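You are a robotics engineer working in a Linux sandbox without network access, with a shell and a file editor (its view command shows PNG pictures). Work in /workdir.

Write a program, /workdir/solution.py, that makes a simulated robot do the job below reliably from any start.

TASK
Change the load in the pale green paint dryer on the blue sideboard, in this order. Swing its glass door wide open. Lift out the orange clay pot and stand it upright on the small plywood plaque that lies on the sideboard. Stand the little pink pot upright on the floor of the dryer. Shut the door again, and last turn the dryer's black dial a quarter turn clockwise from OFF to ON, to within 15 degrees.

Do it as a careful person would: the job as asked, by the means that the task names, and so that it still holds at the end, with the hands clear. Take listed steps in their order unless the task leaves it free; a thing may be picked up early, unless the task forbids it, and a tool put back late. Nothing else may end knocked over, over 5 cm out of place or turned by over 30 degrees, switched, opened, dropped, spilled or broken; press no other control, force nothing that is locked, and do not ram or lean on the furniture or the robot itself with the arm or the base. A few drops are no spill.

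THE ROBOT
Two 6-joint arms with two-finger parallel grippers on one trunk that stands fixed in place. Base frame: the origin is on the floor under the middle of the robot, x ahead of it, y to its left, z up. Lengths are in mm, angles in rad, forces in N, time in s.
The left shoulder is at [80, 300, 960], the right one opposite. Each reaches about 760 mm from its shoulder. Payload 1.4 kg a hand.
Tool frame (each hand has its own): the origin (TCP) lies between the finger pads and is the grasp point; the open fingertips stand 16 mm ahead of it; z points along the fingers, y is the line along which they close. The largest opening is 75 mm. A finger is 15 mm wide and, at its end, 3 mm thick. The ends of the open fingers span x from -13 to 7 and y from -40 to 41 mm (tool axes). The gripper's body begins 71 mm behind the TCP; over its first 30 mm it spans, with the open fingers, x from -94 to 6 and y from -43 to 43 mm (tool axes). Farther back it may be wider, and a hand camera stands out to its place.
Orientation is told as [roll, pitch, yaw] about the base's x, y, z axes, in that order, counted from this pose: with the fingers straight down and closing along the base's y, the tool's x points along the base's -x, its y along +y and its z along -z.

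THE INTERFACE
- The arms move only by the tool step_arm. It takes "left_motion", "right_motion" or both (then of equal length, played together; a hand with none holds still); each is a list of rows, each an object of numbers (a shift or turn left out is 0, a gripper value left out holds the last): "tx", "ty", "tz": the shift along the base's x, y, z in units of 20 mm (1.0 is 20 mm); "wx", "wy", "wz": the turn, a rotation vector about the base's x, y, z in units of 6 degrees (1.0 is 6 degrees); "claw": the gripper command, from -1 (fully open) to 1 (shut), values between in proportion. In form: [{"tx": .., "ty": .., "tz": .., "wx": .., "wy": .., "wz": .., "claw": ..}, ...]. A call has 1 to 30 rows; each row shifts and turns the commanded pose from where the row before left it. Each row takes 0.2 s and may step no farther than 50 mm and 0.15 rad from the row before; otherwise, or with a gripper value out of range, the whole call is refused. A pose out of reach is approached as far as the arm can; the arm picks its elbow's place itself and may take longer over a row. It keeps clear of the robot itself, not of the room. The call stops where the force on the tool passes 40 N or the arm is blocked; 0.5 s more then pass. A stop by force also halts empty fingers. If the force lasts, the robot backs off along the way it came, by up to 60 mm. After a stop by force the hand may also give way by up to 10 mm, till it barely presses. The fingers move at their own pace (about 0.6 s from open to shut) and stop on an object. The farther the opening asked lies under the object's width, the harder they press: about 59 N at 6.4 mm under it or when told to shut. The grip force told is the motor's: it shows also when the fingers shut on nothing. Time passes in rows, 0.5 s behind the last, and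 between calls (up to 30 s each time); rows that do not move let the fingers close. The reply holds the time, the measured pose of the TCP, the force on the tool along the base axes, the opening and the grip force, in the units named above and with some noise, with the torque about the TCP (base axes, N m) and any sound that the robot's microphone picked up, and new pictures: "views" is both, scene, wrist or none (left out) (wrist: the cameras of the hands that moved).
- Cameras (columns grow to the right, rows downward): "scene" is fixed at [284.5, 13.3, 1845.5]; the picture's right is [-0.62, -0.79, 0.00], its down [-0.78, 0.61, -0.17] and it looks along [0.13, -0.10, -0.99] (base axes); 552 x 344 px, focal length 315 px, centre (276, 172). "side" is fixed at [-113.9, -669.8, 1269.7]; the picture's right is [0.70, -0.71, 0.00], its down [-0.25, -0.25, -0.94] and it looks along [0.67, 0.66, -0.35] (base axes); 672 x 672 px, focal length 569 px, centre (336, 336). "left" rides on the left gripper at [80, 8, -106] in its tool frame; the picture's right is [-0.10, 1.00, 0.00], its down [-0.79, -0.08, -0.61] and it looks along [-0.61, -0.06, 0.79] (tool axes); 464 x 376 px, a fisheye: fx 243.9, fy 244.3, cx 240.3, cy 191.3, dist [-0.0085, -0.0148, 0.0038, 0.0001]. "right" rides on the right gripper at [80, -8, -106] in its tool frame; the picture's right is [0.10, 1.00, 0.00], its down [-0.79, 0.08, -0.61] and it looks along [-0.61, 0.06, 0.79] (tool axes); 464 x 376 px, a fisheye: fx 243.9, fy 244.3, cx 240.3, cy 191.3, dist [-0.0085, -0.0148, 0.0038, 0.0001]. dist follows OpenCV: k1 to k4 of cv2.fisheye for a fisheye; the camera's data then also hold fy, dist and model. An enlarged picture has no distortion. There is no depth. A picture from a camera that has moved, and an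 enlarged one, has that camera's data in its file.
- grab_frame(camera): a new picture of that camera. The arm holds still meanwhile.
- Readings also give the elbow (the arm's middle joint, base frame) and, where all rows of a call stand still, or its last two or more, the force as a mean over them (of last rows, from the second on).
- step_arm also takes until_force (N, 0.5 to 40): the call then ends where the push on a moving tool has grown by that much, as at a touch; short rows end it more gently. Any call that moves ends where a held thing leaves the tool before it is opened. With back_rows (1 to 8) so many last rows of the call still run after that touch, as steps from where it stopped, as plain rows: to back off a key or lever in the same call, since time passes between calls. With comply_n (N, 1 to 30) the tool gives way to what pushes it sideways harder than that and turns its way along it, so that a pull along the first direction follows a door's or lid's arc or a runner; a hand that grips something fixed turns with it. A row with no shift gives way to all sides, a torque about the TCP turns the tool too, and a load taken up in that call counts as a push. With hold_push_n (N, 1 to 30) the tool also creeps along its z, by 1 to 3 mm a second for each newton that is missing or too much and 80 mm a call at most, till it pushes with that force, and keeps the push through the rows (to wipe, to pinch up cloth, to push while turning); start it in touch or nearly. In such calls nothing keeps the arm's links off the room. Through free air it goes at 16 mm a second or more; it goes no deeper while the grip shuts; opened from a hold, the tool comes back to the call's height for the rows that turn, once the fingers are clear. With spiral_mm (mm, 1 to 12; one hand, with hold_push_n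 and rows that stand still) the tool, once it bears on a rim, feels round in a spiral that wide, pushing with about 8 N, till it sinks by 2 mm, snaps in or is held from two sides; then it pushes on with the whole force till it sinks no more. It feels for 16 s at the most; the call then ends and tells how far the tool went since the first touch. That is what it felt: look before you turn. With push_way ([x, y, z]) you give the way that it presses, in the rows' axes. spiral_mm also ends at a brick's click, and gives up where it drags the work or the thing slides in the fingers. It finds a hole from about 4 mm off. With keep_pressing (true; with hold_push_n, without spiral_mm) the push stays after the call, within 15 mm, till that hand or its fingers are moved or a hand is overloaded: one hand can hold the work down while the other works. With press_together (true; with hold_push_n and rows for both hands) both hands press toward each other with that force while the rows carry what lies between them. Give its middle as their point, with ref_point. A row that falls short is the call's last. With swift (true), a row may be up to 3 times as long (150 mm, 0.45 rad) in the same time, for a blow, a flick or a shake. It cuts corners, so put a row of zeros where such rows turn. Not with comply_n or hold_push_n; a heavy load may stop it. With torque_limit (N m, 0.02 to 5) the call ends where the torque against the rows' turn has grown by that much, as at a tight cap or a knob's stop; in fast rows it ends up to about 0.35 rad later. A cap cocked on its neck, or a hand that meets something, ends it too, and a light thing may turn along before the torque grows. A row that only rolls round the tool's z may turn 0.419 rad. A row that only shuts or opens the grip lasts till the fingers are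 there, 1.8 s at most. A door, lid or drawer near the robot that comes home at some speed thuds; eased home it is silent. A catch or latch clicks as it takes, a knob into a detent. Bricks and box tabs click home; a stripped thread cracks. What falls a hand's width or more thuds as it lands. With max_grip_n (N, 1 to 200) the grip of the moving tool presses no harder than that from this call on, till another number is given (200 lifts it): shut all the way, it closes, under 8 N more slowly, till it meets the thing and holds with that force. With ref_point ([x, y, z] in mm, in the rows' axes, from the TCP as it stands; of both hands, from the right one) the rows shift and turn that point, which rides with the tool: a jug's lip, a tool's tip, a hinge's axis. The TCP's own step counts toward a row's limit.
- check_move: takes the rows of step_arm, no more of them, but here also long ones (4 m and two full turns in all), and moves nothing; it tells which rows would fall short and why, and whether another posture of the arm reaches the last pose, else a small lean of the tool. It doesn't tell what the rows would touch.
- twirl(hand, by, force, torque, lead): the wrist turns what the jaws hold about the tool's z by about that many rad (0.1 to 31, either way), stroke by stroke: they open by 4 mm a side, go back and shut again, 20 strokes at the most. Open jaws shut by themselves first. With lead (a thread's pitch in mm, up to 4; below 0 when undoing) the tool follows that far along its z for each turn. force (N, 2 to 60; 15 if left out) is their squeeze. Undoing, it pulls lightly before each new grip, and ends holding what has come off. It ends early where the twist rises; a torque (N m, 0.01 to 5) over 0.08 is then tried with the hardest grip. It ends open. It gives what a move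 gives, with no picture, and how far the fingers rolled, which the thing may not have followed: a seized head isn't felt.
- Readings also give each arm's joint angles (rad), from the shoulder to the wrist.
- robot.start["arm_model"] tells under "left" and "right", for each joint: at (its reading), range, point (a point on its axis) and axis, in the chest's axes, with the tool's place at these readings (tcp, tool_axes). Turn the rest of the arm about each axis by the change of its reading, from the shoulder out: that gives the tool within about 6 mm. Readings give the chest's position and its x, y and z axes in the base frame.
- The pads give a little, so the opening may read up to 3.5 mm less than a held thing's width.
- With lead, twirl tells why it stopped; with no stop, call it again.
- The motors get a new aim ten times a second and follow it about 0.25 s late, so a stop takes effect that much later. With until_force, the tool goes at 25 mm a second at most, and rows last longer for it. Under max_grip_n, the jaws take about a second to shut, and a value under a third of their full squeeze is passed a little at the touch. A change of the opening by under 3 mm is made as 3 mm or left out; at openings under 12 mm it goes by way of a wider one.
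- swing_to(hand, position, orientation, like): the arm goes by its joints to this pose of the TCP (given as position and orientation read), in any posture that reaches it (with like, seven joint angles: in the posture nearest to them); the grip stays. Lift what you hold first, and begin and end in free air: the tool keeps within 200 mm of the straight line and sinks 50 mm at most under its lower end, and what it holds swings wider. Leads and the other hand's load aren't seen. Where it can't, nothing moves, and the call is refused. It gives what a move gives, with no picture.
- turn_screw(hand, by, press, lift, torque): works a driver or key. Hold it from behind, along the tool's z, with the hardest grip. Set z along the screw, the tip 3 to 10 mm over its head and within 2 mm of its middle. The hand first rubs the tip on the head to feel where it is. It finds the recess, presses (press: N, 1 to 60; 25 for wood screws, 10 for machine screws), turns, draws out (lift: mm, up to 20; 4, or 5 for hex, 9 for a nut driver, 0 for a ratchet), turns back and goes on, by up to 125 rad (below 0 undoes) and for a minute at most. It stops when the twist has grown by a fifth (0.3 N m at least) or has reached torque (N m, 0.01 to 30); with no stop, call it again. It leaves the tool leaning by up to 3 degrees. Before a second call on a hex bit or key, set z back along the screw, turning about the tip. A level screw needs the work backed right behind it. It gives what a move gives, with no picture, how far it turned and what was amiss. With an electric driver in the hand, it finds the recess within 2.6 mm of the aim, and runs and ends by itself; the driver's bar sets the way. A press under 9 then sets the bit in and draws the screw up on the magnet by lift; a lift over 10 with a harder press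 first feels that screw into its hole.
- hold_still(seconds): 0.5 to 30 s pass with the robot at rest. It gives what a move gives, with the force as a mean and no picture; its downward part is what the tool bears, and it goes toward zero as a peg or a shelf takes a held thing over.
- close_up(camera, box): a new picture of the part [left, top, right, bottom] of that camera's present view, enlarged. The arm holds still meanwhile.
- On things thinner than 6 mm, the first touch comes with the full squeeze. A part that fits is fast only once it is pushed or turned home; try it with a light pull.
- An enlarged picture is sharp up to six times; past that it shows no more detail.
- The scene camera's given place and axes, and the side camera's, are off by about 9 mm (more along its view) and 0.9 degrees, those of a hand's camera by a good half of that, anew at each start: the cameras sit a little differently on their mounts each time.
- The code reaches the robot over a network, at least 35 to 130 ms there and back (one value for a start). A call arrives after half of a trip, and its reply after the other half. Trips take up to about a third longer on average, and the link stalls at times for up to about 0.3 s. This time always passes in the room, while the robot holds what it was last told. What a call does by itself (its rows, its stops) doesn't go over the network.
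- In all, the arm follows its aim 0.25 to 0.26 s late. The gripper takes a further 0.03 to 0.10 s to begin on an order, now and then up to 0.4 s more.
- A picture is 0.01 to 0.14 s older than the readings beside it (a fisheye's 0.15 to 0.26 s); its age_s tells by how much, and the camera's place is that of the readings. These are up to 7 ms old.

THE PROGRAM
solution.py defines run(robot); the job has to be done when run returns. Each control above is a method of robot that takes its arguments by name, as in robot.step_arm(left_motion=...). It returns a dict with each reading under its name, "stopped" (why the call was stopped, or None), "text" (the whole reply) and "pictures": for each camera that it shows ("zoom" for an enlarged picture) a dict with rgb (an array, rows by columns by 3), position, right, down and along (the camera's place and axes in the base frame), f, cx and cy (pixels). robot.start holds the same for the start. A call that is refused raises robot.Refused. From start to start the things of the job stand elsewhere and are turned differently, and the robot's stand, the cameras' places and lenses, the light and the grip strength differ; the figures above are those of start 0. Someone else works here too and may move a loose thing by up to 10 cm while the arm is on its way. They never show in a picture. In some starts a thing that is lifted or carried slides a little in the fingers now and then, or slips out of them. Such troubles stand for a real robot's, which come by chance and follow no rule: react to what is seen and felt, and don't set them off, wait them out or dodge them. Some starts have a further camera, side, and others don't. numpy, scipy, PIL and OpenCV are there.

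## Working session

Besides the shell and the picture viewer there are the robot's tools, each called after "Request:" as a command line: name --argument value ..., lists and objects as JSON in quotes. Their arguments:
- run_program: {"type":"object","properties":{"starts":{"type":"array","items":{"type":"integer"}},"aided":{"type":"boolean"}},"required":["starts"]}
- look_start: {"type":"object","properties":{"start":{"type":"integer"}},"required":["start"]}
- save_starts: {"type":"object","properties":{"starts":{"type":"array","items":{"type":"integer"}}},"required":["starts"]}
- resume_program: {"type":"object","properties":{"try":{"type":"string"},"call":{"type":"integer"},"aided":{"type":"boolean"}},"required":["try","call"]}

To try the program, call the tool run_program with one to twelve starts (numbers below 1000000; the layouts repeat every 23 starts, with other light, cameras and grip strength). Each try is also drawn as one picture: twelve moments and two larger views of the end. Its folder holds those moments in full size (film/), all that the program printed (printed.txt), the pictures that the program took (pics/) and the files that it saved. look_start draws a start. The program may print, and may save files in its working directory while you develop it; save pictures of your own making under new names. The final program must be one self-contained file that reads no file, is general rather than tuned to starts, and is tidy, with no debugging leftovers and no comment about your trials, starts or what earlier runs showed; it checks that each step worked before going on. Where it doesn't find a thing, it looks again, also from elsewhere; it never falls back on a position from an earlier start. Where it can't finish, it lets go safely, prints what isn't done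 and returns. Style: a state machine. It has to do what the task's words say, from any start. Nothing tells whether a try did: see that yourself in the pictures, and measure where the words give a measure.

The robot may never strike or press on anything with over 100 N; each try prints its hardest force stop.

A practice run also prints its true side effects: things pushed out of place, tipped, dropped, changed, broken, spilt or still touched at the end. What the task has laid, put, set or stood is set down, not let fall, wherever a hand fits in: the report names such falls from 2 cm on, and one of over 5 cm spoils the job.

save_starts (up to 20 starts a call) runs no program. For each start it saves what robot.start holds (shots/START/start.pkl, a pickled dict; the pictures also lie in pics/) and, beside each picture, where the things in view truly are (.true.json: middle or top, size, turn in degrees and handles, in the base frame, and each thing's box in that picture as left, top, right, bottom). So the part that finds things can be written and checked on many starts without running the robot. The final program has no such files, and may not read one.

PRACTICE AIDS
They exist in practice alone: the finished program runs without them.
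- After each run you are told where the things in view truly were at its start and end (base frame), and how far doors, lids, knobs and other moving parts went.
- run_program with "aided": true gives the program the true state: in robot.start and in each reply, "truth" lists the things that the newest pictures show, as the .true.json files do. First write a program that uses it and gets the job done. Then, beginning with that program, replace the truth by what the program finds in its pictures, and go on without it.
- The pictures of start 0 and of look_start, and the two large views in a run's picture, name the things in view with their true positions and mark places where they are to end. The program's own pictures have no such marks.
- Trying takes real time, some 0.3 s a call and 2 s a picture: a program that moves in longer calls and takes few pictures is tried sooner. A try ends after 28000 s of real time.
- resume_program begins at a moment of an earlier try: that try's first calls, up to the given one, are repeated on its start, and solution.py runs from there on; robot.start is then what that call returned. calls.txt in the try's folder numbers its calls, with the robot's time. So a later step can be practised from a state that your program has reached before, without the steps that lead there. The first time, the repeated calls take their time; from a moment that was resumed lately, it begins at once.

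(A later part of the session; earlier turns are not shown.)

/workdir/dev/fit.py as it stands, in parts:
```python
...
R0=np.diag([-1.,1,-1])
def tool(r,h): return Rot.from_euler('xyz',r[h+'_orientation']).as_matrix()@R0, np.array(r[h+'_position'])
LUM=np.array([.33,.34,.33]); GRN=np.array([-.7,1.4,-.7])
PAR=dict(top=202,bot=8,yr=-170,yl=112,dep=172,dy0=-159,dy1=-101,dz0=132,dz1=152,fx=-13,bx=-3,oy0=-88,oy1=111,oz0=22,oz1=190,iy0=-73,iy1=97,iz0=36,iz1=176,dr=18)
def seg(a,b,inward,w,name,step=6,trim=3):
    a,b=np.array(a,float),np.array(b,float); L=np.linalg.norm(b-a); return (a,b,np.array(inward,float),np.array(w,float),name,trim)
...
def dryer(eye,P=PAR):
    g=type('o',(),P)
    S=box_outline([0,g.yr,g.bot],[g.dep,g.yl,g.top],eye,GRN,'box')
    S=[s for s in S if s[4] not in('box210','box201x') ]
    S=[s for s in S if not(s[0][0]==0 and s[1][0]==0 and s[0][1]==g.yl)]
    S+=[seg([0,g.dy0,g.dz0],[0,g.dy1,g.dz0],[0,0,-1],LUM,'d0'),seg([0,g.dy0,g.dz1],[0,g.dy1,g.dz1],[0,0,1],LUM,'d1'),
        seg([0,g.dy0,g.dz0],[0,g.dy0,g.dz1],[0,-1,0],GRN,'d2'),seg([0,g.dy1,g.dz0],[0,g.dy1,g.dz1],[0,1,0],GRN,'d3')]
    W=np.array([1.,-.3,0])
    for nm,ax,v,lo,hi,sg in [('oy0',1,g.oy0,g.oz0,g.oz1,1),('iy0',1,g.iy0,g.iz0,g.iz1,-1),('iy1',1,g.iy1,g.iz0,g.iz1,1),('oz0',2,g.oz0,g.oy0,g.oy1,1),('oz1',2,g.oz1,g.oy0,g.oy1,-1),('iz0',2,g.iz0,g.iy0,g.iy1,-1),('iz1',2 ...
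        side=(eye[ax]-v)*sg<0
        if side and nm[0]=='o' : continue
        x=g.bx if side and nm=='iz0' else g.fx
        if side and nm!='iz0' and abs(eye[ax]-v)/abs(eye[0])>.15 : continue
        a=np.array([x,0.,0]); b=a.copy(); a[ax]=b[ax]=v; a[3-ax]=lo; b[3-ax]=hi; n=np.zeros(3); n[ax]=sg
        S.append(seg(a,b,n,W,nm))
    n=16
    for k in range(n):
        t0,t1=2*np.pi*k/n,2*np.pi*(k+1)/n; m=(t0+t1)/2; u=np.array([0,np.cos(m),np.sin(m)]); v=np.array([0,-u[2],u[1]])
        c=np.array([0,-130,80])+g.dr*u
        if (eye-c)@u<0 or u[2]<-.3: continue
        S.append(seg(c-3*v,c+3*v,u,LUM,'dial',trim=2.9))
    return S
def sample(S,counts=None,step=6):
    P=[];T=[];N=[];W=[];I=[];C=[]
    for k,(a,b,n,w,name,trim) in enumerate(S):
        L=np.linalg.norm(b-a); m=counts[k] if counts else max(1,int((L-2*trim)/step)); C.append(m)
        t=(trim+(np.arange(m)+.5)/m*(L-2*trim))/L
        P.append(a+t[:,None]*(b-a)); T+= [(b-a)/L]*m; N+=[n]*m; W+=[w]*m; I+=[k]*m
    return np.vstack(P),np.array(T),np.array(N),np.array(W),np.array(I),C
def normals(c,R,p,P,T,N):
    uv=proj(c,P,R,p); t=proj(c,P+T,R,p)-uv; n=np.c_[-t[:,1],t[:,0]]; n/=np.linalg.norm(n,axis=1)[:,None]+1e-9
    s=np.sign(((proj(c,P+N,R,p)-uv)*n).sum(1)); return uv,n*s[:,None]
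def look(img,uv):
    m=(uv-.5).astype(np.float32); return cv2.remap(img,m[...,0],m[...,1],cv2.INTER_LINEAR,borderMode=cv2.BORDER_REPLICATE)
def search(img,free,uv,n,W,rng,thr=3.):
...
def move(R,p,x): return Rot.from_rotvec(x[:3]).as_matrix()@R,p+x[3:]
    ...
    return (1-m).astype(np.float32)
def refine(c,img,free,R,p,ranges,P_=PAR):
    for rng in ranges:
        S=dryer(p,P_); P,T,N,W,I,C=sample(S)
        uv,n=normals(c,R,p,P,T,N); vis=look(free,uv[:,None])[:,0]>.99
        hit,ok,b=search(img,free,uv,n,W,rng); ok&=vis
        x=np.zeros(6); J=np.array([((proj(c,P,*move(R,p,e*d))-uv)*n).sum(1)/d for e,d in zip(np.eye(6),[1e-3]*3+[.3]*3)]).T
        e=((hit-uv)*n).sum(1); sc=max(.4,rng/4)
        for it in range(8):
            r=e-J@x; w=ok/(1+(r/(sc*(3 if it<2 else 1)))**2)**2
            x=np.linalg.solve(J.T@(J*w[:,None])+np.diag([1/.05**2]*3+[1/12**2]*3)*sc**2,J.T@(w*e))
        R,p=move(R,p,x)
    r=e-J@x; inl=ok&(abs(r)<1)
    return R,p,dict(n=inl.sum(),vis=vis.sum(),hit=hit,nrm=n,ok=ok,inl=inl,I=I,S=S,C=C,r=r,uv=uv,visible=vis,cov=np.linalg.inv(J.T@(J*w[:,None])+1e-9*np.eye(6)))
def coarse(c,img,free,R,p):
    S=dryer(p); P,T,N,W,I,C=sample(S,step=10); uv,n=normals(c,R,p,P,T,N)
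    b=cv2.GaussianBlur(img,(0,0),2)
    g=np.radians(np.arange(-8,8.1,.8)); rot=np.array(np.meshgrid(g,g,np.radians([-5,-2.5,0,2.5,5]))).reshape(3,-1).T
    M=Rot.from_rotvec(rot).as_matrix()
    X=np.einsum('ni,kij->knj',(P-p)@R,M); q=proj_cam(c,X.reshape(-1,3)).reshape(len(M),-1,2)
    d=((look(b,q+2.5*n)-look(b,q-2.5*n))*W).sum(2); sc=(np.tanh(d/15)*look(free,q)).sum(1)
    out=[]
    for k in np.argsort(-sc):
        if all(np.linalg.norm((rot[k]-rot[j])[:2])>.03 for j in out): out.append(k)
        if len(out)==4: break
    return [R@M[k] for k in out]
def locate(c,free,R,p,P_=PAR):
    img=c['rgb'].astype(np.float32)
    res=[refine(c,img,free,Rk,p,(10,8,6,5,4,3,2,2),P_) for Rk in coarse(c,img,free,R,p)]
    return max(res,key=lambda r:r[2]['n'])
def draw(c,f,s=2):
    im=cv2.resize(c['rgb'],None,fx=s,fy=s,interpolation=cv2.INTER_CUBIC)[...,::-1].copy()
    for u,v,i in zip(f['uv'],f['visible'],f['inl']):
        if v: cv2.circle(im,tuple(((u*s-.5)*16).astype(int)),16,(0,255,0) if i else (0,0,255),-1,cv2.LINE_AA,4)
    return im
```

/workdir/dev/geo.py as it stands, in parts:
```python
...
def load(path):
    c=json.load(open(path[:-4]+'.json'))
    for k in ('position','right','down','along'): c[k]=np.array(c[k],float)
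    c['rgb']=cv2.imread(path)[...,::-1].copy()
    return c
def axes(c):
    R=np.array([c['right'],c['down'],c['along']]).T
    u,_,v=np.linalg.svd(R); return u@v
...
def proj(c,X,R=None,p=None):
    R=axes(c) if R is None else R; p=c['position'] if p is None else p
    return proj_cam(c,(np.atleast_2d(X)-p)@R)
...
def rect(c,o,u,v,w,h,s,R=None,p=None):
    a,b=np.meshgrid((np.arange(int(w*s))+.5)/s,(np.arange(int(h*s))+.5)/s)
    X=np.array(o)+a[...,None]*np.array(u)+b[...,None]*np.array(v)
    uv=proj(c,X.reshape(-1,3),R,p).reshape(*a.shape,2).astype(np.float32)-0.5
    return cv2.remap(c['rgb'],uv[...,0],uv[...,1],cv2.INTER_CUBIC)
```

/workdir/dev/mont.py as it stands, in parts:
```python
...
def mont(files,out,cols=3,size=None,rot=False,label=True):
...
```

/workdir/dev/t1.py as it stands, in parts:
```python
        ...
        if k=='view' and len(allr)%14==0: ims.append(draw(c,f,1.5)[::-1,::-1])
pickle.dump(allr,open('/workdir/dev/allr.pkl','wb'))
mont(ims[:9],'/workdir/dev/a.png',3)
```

View /workdir/dev/a.png

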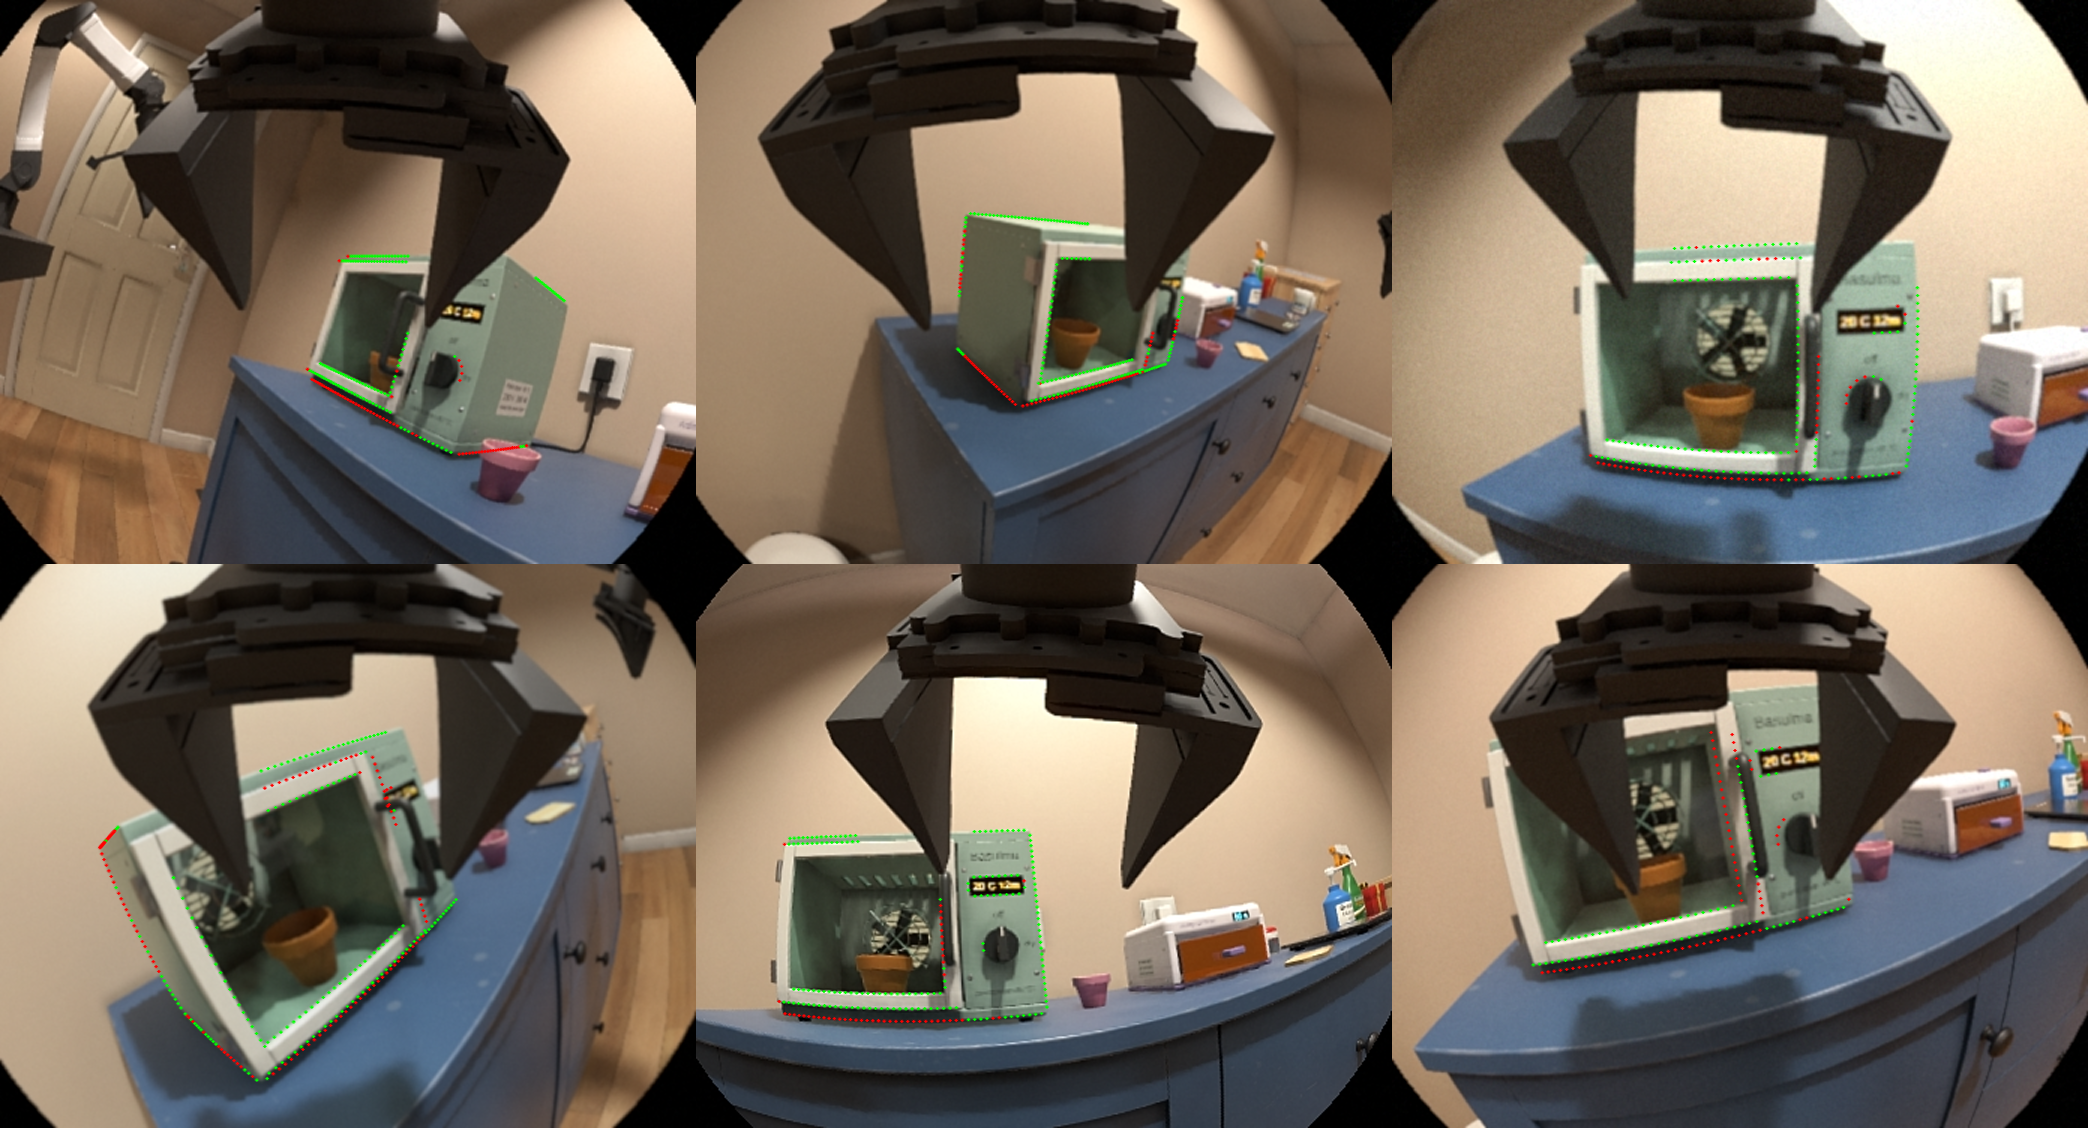

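```bash
cd /workdir/dev; cat > t2.py <<'E'
from fit import *; from mont import mont
A=pickle.load(open('allr.pkl','rb'))
ims=[]
for a in A:
    if a['k']=='view' and a['c']['position'][2]>1040 and a['f']['n']>180 and len(ims)<4:
        im=rect(a['c'],[380,300,0],[0,-1,0],[-1,0,0],700,560,1.2,a['R'],a['p'])[...,::-1].copy()
        for x in range(-150,381,50):
            v=int((380-x)*1.2); cv2.line(im,(0,v),(15,v),(0,255,255)); cv2.putText(im,str(x),(16,v+4),0,.4,(0,255,255))
        for y in range(-400,301,50):
            u=int((300-y)*1.2); cv2.line(im,(u,660),(u,672),(0,255,255)); cv2.putText(im,str(y),(u-10,655),0,.4,(0,255,255))
        ims.append(im)
mont(ims,'a.png',2)
E
python3 t2.py
```

```text
(no output)
```

View /workdir/dev/a.png

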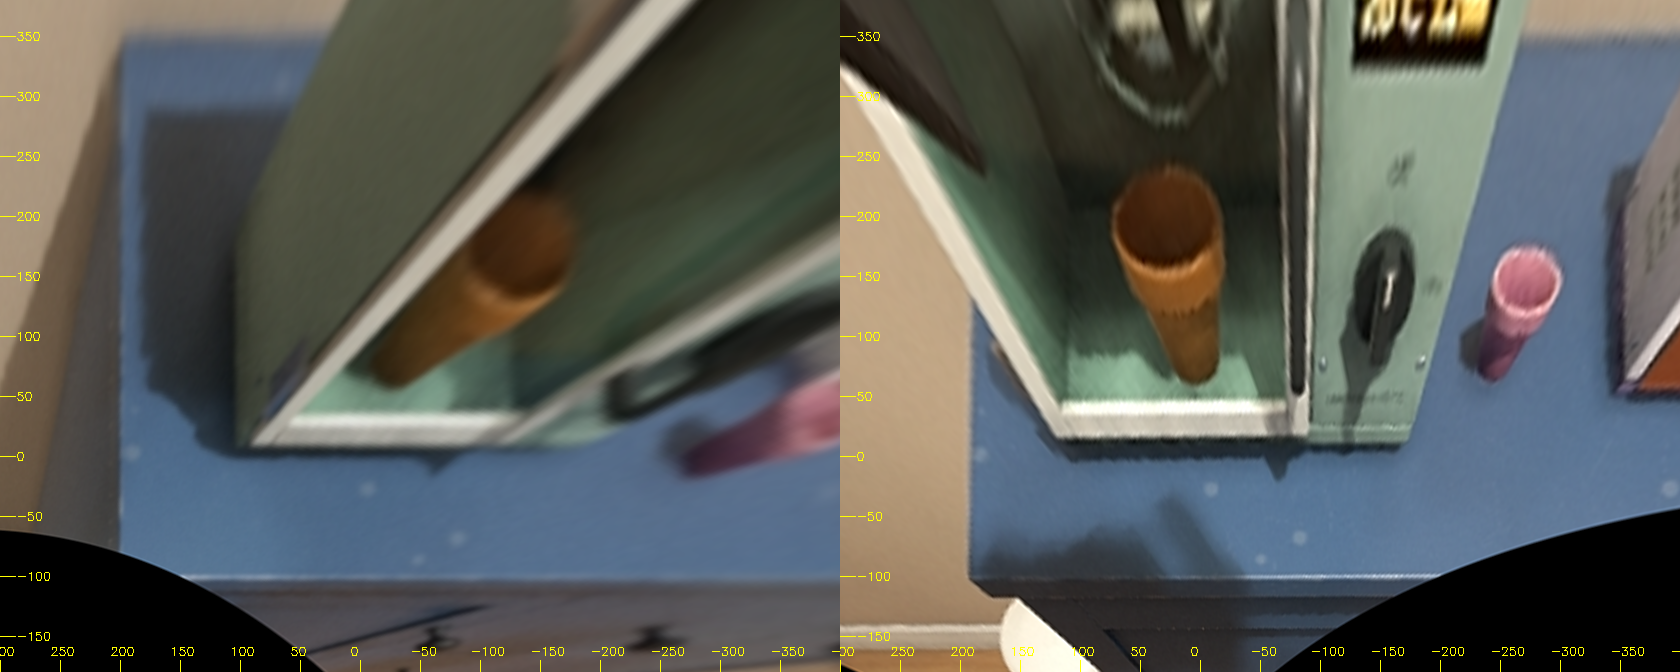

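```bash
cd /workdir/dev; python3 - <<'E'
s=open('fit.py').read()
s=s.replace("dr=18)","dr=18,sf=-103,sb=345,sl=195,st=-22,dyc=-130)\nBLU=np.array([-.7,0,.7])")
s=s.replace("np.array([0,-130,80])","np.array([0,g.dyc,80])")
s=s.replace("    n=16\n","""    S+=[seg([g.sf,-700,0],[g.sf,g.sl,0],[0,0,1],LUM,'sf'),seg([g.sf,-700,g.st],[g.sf,g.sl,g.st],[0,0,1],LUM,'st'),seg([g.sb,-700,0],[g.sb,g.sl,0],[-1,0,0],BLU,'sb')]
    if eye[1]<g.sl: S+=[seg([g.sf,g.sl,0],[g.sb,g.sl,0],[0,-1,0],BLU,'sl')]
    n=16
""")
s=s.replace("max(1,int((L-2*trim)/step))","max(1,int((L-2*trim)/(step*(2.5 if name[0]=='s' else 1))))")
s=s.replace("vis=look(free,uv[:,None])[:,0]>.99\n","vis=(look(free,uv[:,None])[:,0]>.99)&~hidden(p,P,I,S)\n")
s=s.replace("def refine(","""def hidden(p,P,I,S):
    d=P-p; out=np.zeros(len(P),bool); nm=np.array([s[4] for s in S])[I]
    for lo,hi,m in (([-15,-172,0],[174,120,204],np.char.startswith(nm,'s')),([-46,-86,58],[-14,-74,152],np.ones(len(P),bool)),([-13,-88,22],[-1,111,190],np.char.startswith(nm,'box')),([40,-440,0],[200,-330,105],nm=='sb')):
        t=(np.array([lo,hi])[:,None]-p)/d; out|=m&(t.min(0).max(1)<np.minimum(t.max(0).min(1),1))
    return out
def refine(""")
s=s.replace("S=[s for s in S if s[4] not in('box210','box201x') ]","S=[seg(s[0],[0,-95,g.bot],*s[2:5]) if s[4]=='box100' else s for s in S]")
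s=s.replace("sc=(np.tanh(d/15)*look(free,q)).sum(1)","sc=(np.tanh(d/15)*look(free,q)*~hidden(p,P,I,S)).sum(1)")
open('fit.py','w').write(s)
E
cat > ba.py <<'E'
from fit import *; from mont import mont
import fit
A=pickle.load(open('allr.pkl','rb'))
names=[k for k in PAR if k not in('dyc',)]
P_=dict(PAR)
for rnd in range(5):
    H=np.zeros((len(names),)*2); gv=np.zeros(len(names)); tot=0; vis=0; per={}
    for a in A:
        c=a['c']; img=c['rgb'].astype(np.float32)
        a['R'],a['p'],f=locate(c,a['free'],axes(c),c['position']-a['O'],P_) if rnd in(0,3) else refine(c,img,a['free'],a['R'],a['p'],(4,3,3,2),P_); a['f']=f
        R,p=a['R'],a['p']; tot+=f['n']; vis+=f['vis']
        if f['n']<.5*f['vis']: continue
        S=dryer(p,P_); P,T,N,W,I,C=sample(S); uv,n=normals(c,R,p,P,T,N)
        hit,ok,b=search(img,a['free'],uv,n,W,3); ok&=~hidden(p,P,I,S)&(look(a['free'],uv[:,None])[:,0]>.99)
        e=((hit-uv)*n).sum(1); w=ok/(1+(e/1.)**2)**2
        for k,s in enumerate(S):
            m=ok&(I==k)
            if m.sum()>1: per.setdefault(s[4],[]).append(np.median(e[m]))
        J=np.array([((proj(c,P,*move(R,p,v*d))-uv)*n).sum(1)/d for v,d in zip(np.eye(6),[1e-3]*3+[.3]*3)]).T
        K=[]
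        for k in names:
            S2=dryer(p,dict(P_,**{k:P_[k]+.01}))
            K.append(((proj(c,sample(S2,C)[0],R,p)-uv)*n).sum(1)/.01 if [s[4] for s in S2]==[s[4] for s in S] else np.zeros(len(P)))
        K=np.array(K).T
        JJ=np.linalg.inv(J.T@(J*w[:,None])+np.diag([1/.05**2]*3+[1/12**2]*3)); KJ=K.T@(J*w[:,None])
        H+=K.T@(K*w[:,None])-KJ@JJ@KJ.T; gv+=K.T@(w*e)-KJ@JJ@(J.T@(w*e))
    pw=np.array([1e4 if k in('yr','oz0','top') else .5 for k in names])
    x=np.linalg.solve(H+np.diag(pw),gv+pw*np.array([PAR[k]-P_[k] for k in names]))
    for k,d in zip(names,x): P_[k]=round(P_[k]+d,2)
    print(tot,vis,{k:float(v) for k,v in P_.items()})
print({k:(len(v),round(float(np.median(v)),2),round(float(np.std(v)),2)) for k,v in per.items()})
pickle.dump(A,open('allr2.pkl','wb')); pickle.dump(P_,open('par.pkl','wb'))
V=[a for a in A if a['k']=='view']
for a in V[:48]:
    c=a['c'];print(a['s'],a['h'],a['f']['n'],a['f']['vis'],np.degrees(Rot.from_matrix(a['R']@axes(c).T).as_rotvec()).round(1),(a['p']+a['O']-c['position']).round(1),np.sqrt(np.diag(a['f']['cov']))[3:].round(1))
mont([draw(a['c'],a['f'],1.4)[::-1,::-1] for a in V[5::16]],'a.png',3)
E
time python3 ba.py
```

```text
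39605 53690 {'top': 202.0, 'bot': 9.11, 'yr': -170.0, 'yl': 107.96, 'dep': 173.88, 'dy0': -158.59, 'dy1': -102.14, 'dz0': 131.97, 'dz1': 151.13, 'fx': -11.15, 'bx': -3.85, 'oy0': -89.03, 'oy1': 111.0, 'oz0': 22.0, 'oz1': 190.65, 'iy0': -73.4, 'iy1': 92.75, 'iz0': 36.99, 'iz1': 175.77, 'dr': 17.47, 'sf': -101.64, 'sb': 348.25, 'sl': 194.24, 'st': -19.3, 'dyc': -130.0}
46918 53053 {'top': 202.0, 'bot': 9.62, 'yr': -170.0, 'yl': 105.92, 'dep': 174.83, 'dy0': -158.43, 'dy1': -102.59, 'dz0': 131.93, 'dz1': 150.8, 'fx': -10.36, 'bx': -3.74, 'oy0': -89.34, 'oy1': 111.01, 'oz0': 22.0, 'oz1': 190.84, 'iy0': -73.62, 'iy1': 90.64, 'iz0': 37.23, 'iz1': 175.68, 'dr': 17.34, 'sf': -101.02, 'sb': 349.68, 'sl': 193.75, 'st': -18.53, 'dyc': -130.0}
47800 53112 {'top': 202.0, 'bot': 9.83, 'yr': -170.0, 'yl': 105.15, 'dep': 175.22, 'dy0': -158.35, 'dy1': -102.76, 'dz0': 131.93, 'dz1': 150.73, 'fx': -10.01, 'bx': -3.5, 'oy0': -89.46, 'oy1': 111.01, 'oz0': 22.0, 'oz1': 190.89, 'iy0': -73.71, 'iy1': 89.7, 'iz0': 37.26, 'iz1': 175.67, 'dr': 17.32, 'sf': -100.75, 'sb': 350.43, 'sl': 193.47, 'st': -18.26, 'dyc': -130.0}
47844 53111 {'top': 202.0, 'bot': 9.91, 'yr': -170.0, 'yl': 104.92, 'dep': 175.38, 'dy0': -158.31, 'dy1': -102.83, 'dz0': 131.91, 'dz1': 150.71, 'fx': -9.9, 'bx': -3.38, 'oy0': -89.5, 'oy1': 111.01, 'oz0': 22.0, 'oz1': 190.89, 'iy0': -73.75, 'iy1': 89.43, 'iz0': 37.26, 'iz1': 175.66, 'dr': 17.31, 'sf': -100.67, 'sb': 350.75, 'sl': 193.37, 'st': -18.18, 'dyc': -130.0}
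47713 53059 {'top': 202.0, 'bot': 9.92, 'yr': -170.0, 'yl': 104.85, 'dep': 175.49, 'dy0': -158.28, 'dy1': -102.86, 'dz0': 131.91, 'dz1': 150.7, 'fx': -9.87, 'bx': -3.35, 'oy0': -89.51, 'oy1': 111.01, 'oz0': 22.0, 'oz1': 190.89, 'iy0': -73.76, 'iy1': 89.35, 'iz0': 37.26, 'iz1': 175.66, 'dr': 17.3, 'sf': -100.66, 'sb': 350.85, 'sl': 193.34, 'st': -18.16, 'dyc': -130.0}
{'box000': (70, 0.06, 0.3), 'box001': (48, 0.01, 0.62), 'box100': (198, -0.04, 0.27), 'box110': (126, -0.04, 0.33), 'd0': (106, -0.01, 0.27), 'd1': (107, -0.01, 0.22), 'd2': (55, -0.08, 0.65), 'iy0': (82, 0.09, 0.38), 'oz0': (203, -0.02, 0.13), 'oz1': (112, 0.0, 0.22), 'iz0': (202, -0.01, 0.2), 'iz1': (123, -0.02, 0.16), 'sf': (202, -0.03, 0.34), 'st': (202, 0.06, 0.38), 'sb': (167, -0.0, 0.26), 'sl': (146, -0.05, 0.21), 'box210': (59, -0.03, 0.21), 'd3': (44, 0.08, 0.61), 'box011': (45, -0.0, 0.57), 'box111': (44, -0.07, 0.65), 'box200': (120, 0.05, 0.23), 'oy0': (105, 0.03, 0.29), 'box010': (55, -0.06, 0.29), 'box211': (52, 0.04, 0.22), 'iy1': (71, 0.01, 0.14)}
0 right 253 269 [ 1.5  1.7 -1.8] [-0.9  4.  -0.4] [1.  2.4 1.7]
0 right 201 215 [ 1.6  1.6 -1.6] [-0.6  1.2 -1.3] [1.5 3.2 1.8]
0 right 216 231 [ 1.6  1.6 -1.6] [-0.6  1.1 -1.1] [2.7 3.7 2.9]
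0 right 246 262 [ 1.6  1.7 -1.7] [-0.9  3.9 -1. ] [1.1 2.4 1.8]
0 right 317 330 [ 0.5  1.3 -1. ] [ 1.8 -6.9 -4.8] [0.5 1.4 0.8]
0 right 226 247 [ 1.8  2.1 -1.3] [-4.1  0.4 -0.1] [0.7 1.3 1. ]
0 right 255 281 [ 1.5  1.7 -1.7] [-1.5  3.7  1.2] [0.6 1.4 1.5]
0 right 278 328 [ 1.9  2.2 -1.4] [-4.3  0.3 -3. ] [0.8 0.9 1. ]
0 right 223 227 [ 0.7  1.5 -1.4] [ 1.6 -3.5 -1.5] [0.4 0.8 0.6]
0 right 267 309 [ 2.2  1.8 -1.3] [-3.7  6.  -2.2] [1.3 2.3 1.1]
0 right 159 177 [ 0.5  0.7 -1.7] [ 1.7 -3.9 -3. ] [1.1 1.  1.9]
0 right 195 202 [ 0.4  1.2 -1.8] [ 2.2 -3.1 -1.8] [0.9 1.3 2. ]
0 right 238 275 [ 1.9  2.5 -0.9] [-5.4 -1.7 -2.7] [0.8 0.9 0.8]
0 right 213 263 [ 0.9  1.9 -1.9] [ 0.1 -0.6  1.9] [0.6 1.  0.9]
0 right 180 186 [ 0.6  0.7 -0.6] [ 3.2 -6.1 -4.7] [0.6 1.8 1.1]
0 right 243 255 [ 0.9  2.  -1.2] [-2.9 -0.1 -2.2] [0.6 1.6 0.9]
0 right 227 237 [ 1.5  1.8 -1.2] [-2.7  0.1 -1.8] [1.  1.7 1. ]
0 right 253 285 [ 1.9  2.5 -0.9] [-4.4 -0.6 -2.4] [1.6 1.6 1.3]
0 right 276 297 [ 2.   2.  -1.3] [-3.3  2.5 -1.4] [1.  1.5 1.2]
0 right 228 272 [ 1.7  2.8 -1.2] [-5.4 -3.1 -0.1] [0.8 0.9 0.9]
0 right 248 262 [ 1.6  2.1 -1.7] [-2.8  0.7  0.1] [0.8 1.6 1.1]
0 right 201 223 [ 1.4  2.5 -1.2] [-4.7 -3.5 -0.5] [0.5 1.1 0.7]
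0 right 258 270 [ 0.6  1.2 -1.4] [ 1.9 -3.2 -2.9] [0.5 1.1 1.1]
0 right 217 230 [ 0.3  1.3 -1.8] [ 4.9 -5.4 -0.4] [0.6 2.9 1.2]
0 left 246 307 [0.3 2.3 1.9] [ 15.5 -13.5  -3.2] [1.3 2.2 2.2]
0 left 221 242 [0.3 2.5 1.8] [ 15.7 -13.8  -2.1] [1.5 1.7 3. ]
0 left 229 238 [0.6 2.4 2.3] [ 11.4 -18.5   0.6] [5.2 5.8 4.9]
0 left 246 308 [0.4 2.4 2.1] [ 14.7 -14.7  -1.9] [1.5 2.7 2.3]
0 left 316 354 [0.6 2.4 2.1] [ 11.4 -13.   -1.4] [0.9 1.4 1.2]
0 left 251 253 [1.5 0.6 1.9] [19.1 -4.1 -4.3] [0.5 2.3 1.5]
0 left 249 256 [0.5 1.9 1.4] [15.8 -5.3 -0.1] [0.5 0.9 1.2]
0 left 312 321 [0.6 1.5 1.8] [13.6 -8.9  0.1] [0.7 0.8 1.1]
0 left 196 206 [2.9 2.5 1.6] [  8.6  -5.5 -16.2] [1.4 2.5 1.5]
0 left 319 356 [0.6 1.7 1.8] [ 14.  -11.9  -0.7] [0.5 0.7 0.9]
0 left 169 172 [1.3 0.6 1.6] [18.6 -0.4 -1.4] [0.9 2.7 1.3]
0 left 262 322 [0.7 3.  2.1] [  9.5 -19.1  -0.3] [1.  1.2 1.7]
0 left 301 306 [1.3 1.4 2. ] [16.3 -7.1 -2.7] [0.4 1.4 1.7]
0 left 227 237 [1.4 0.4 1.5] [19.   5.8 -2.8] [0.7 1.2 0.7]
0 left 280 333 [1.3 2.3 2.1] [ 10.3 -14.5  -3.3] [0.5 0.6 0.7]
0 left 213 218 [1.  1.1 1.6] [15.2 -4.  -4.3] [0.6 1.6 1.4]
0 left 322 373 [-0.6  3.5  1.7] [ 10.3 -17.1   5.1] [1.1 0.8 0.7]
0 left 210 228 [1.4 0.5 1.6] [16.9  0.5 -6.5] [0.7 1.5 1.4]
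0 left 284 288 [1.  1.3 1.8] [16.  -6.  -2.6] [0.8 1.3 1.4]
0 left 294 307 [1.4 1.7 2. ] [ 14.3 -12.3  -4.3] [0.7 1.2 1.3]
0 left 199 253 [0.6 3.2 1.8] [  2.7 -19.5  -2.4] [1.3 1.2 1.4]
0 left 205 287 [-0.4  2.7  1.6] [ 11.6 -12.1   1.8] [0.9 0.6 0.5]
0 left 233 240 [1.2 0.2 1. ] [20.8  6.5 -0.4] [0.8 2.2 1.1]
0 left 226 236 [0.4 2.3 1.8] [11.9 -9.1  2.1] [0.9 1.3 0.8]/workdir/dev/fit.py:85: RuntimeWarning: divide by zero encountered in divide
  t=(np.array([lo,hi])[:,None]-p)/d; out|=m&(t.min(0).max(1)<np.minimum(t.max(0).min(1),1))

real	1m45.767s
user	1m44.544s
sys	0m4.919s
```

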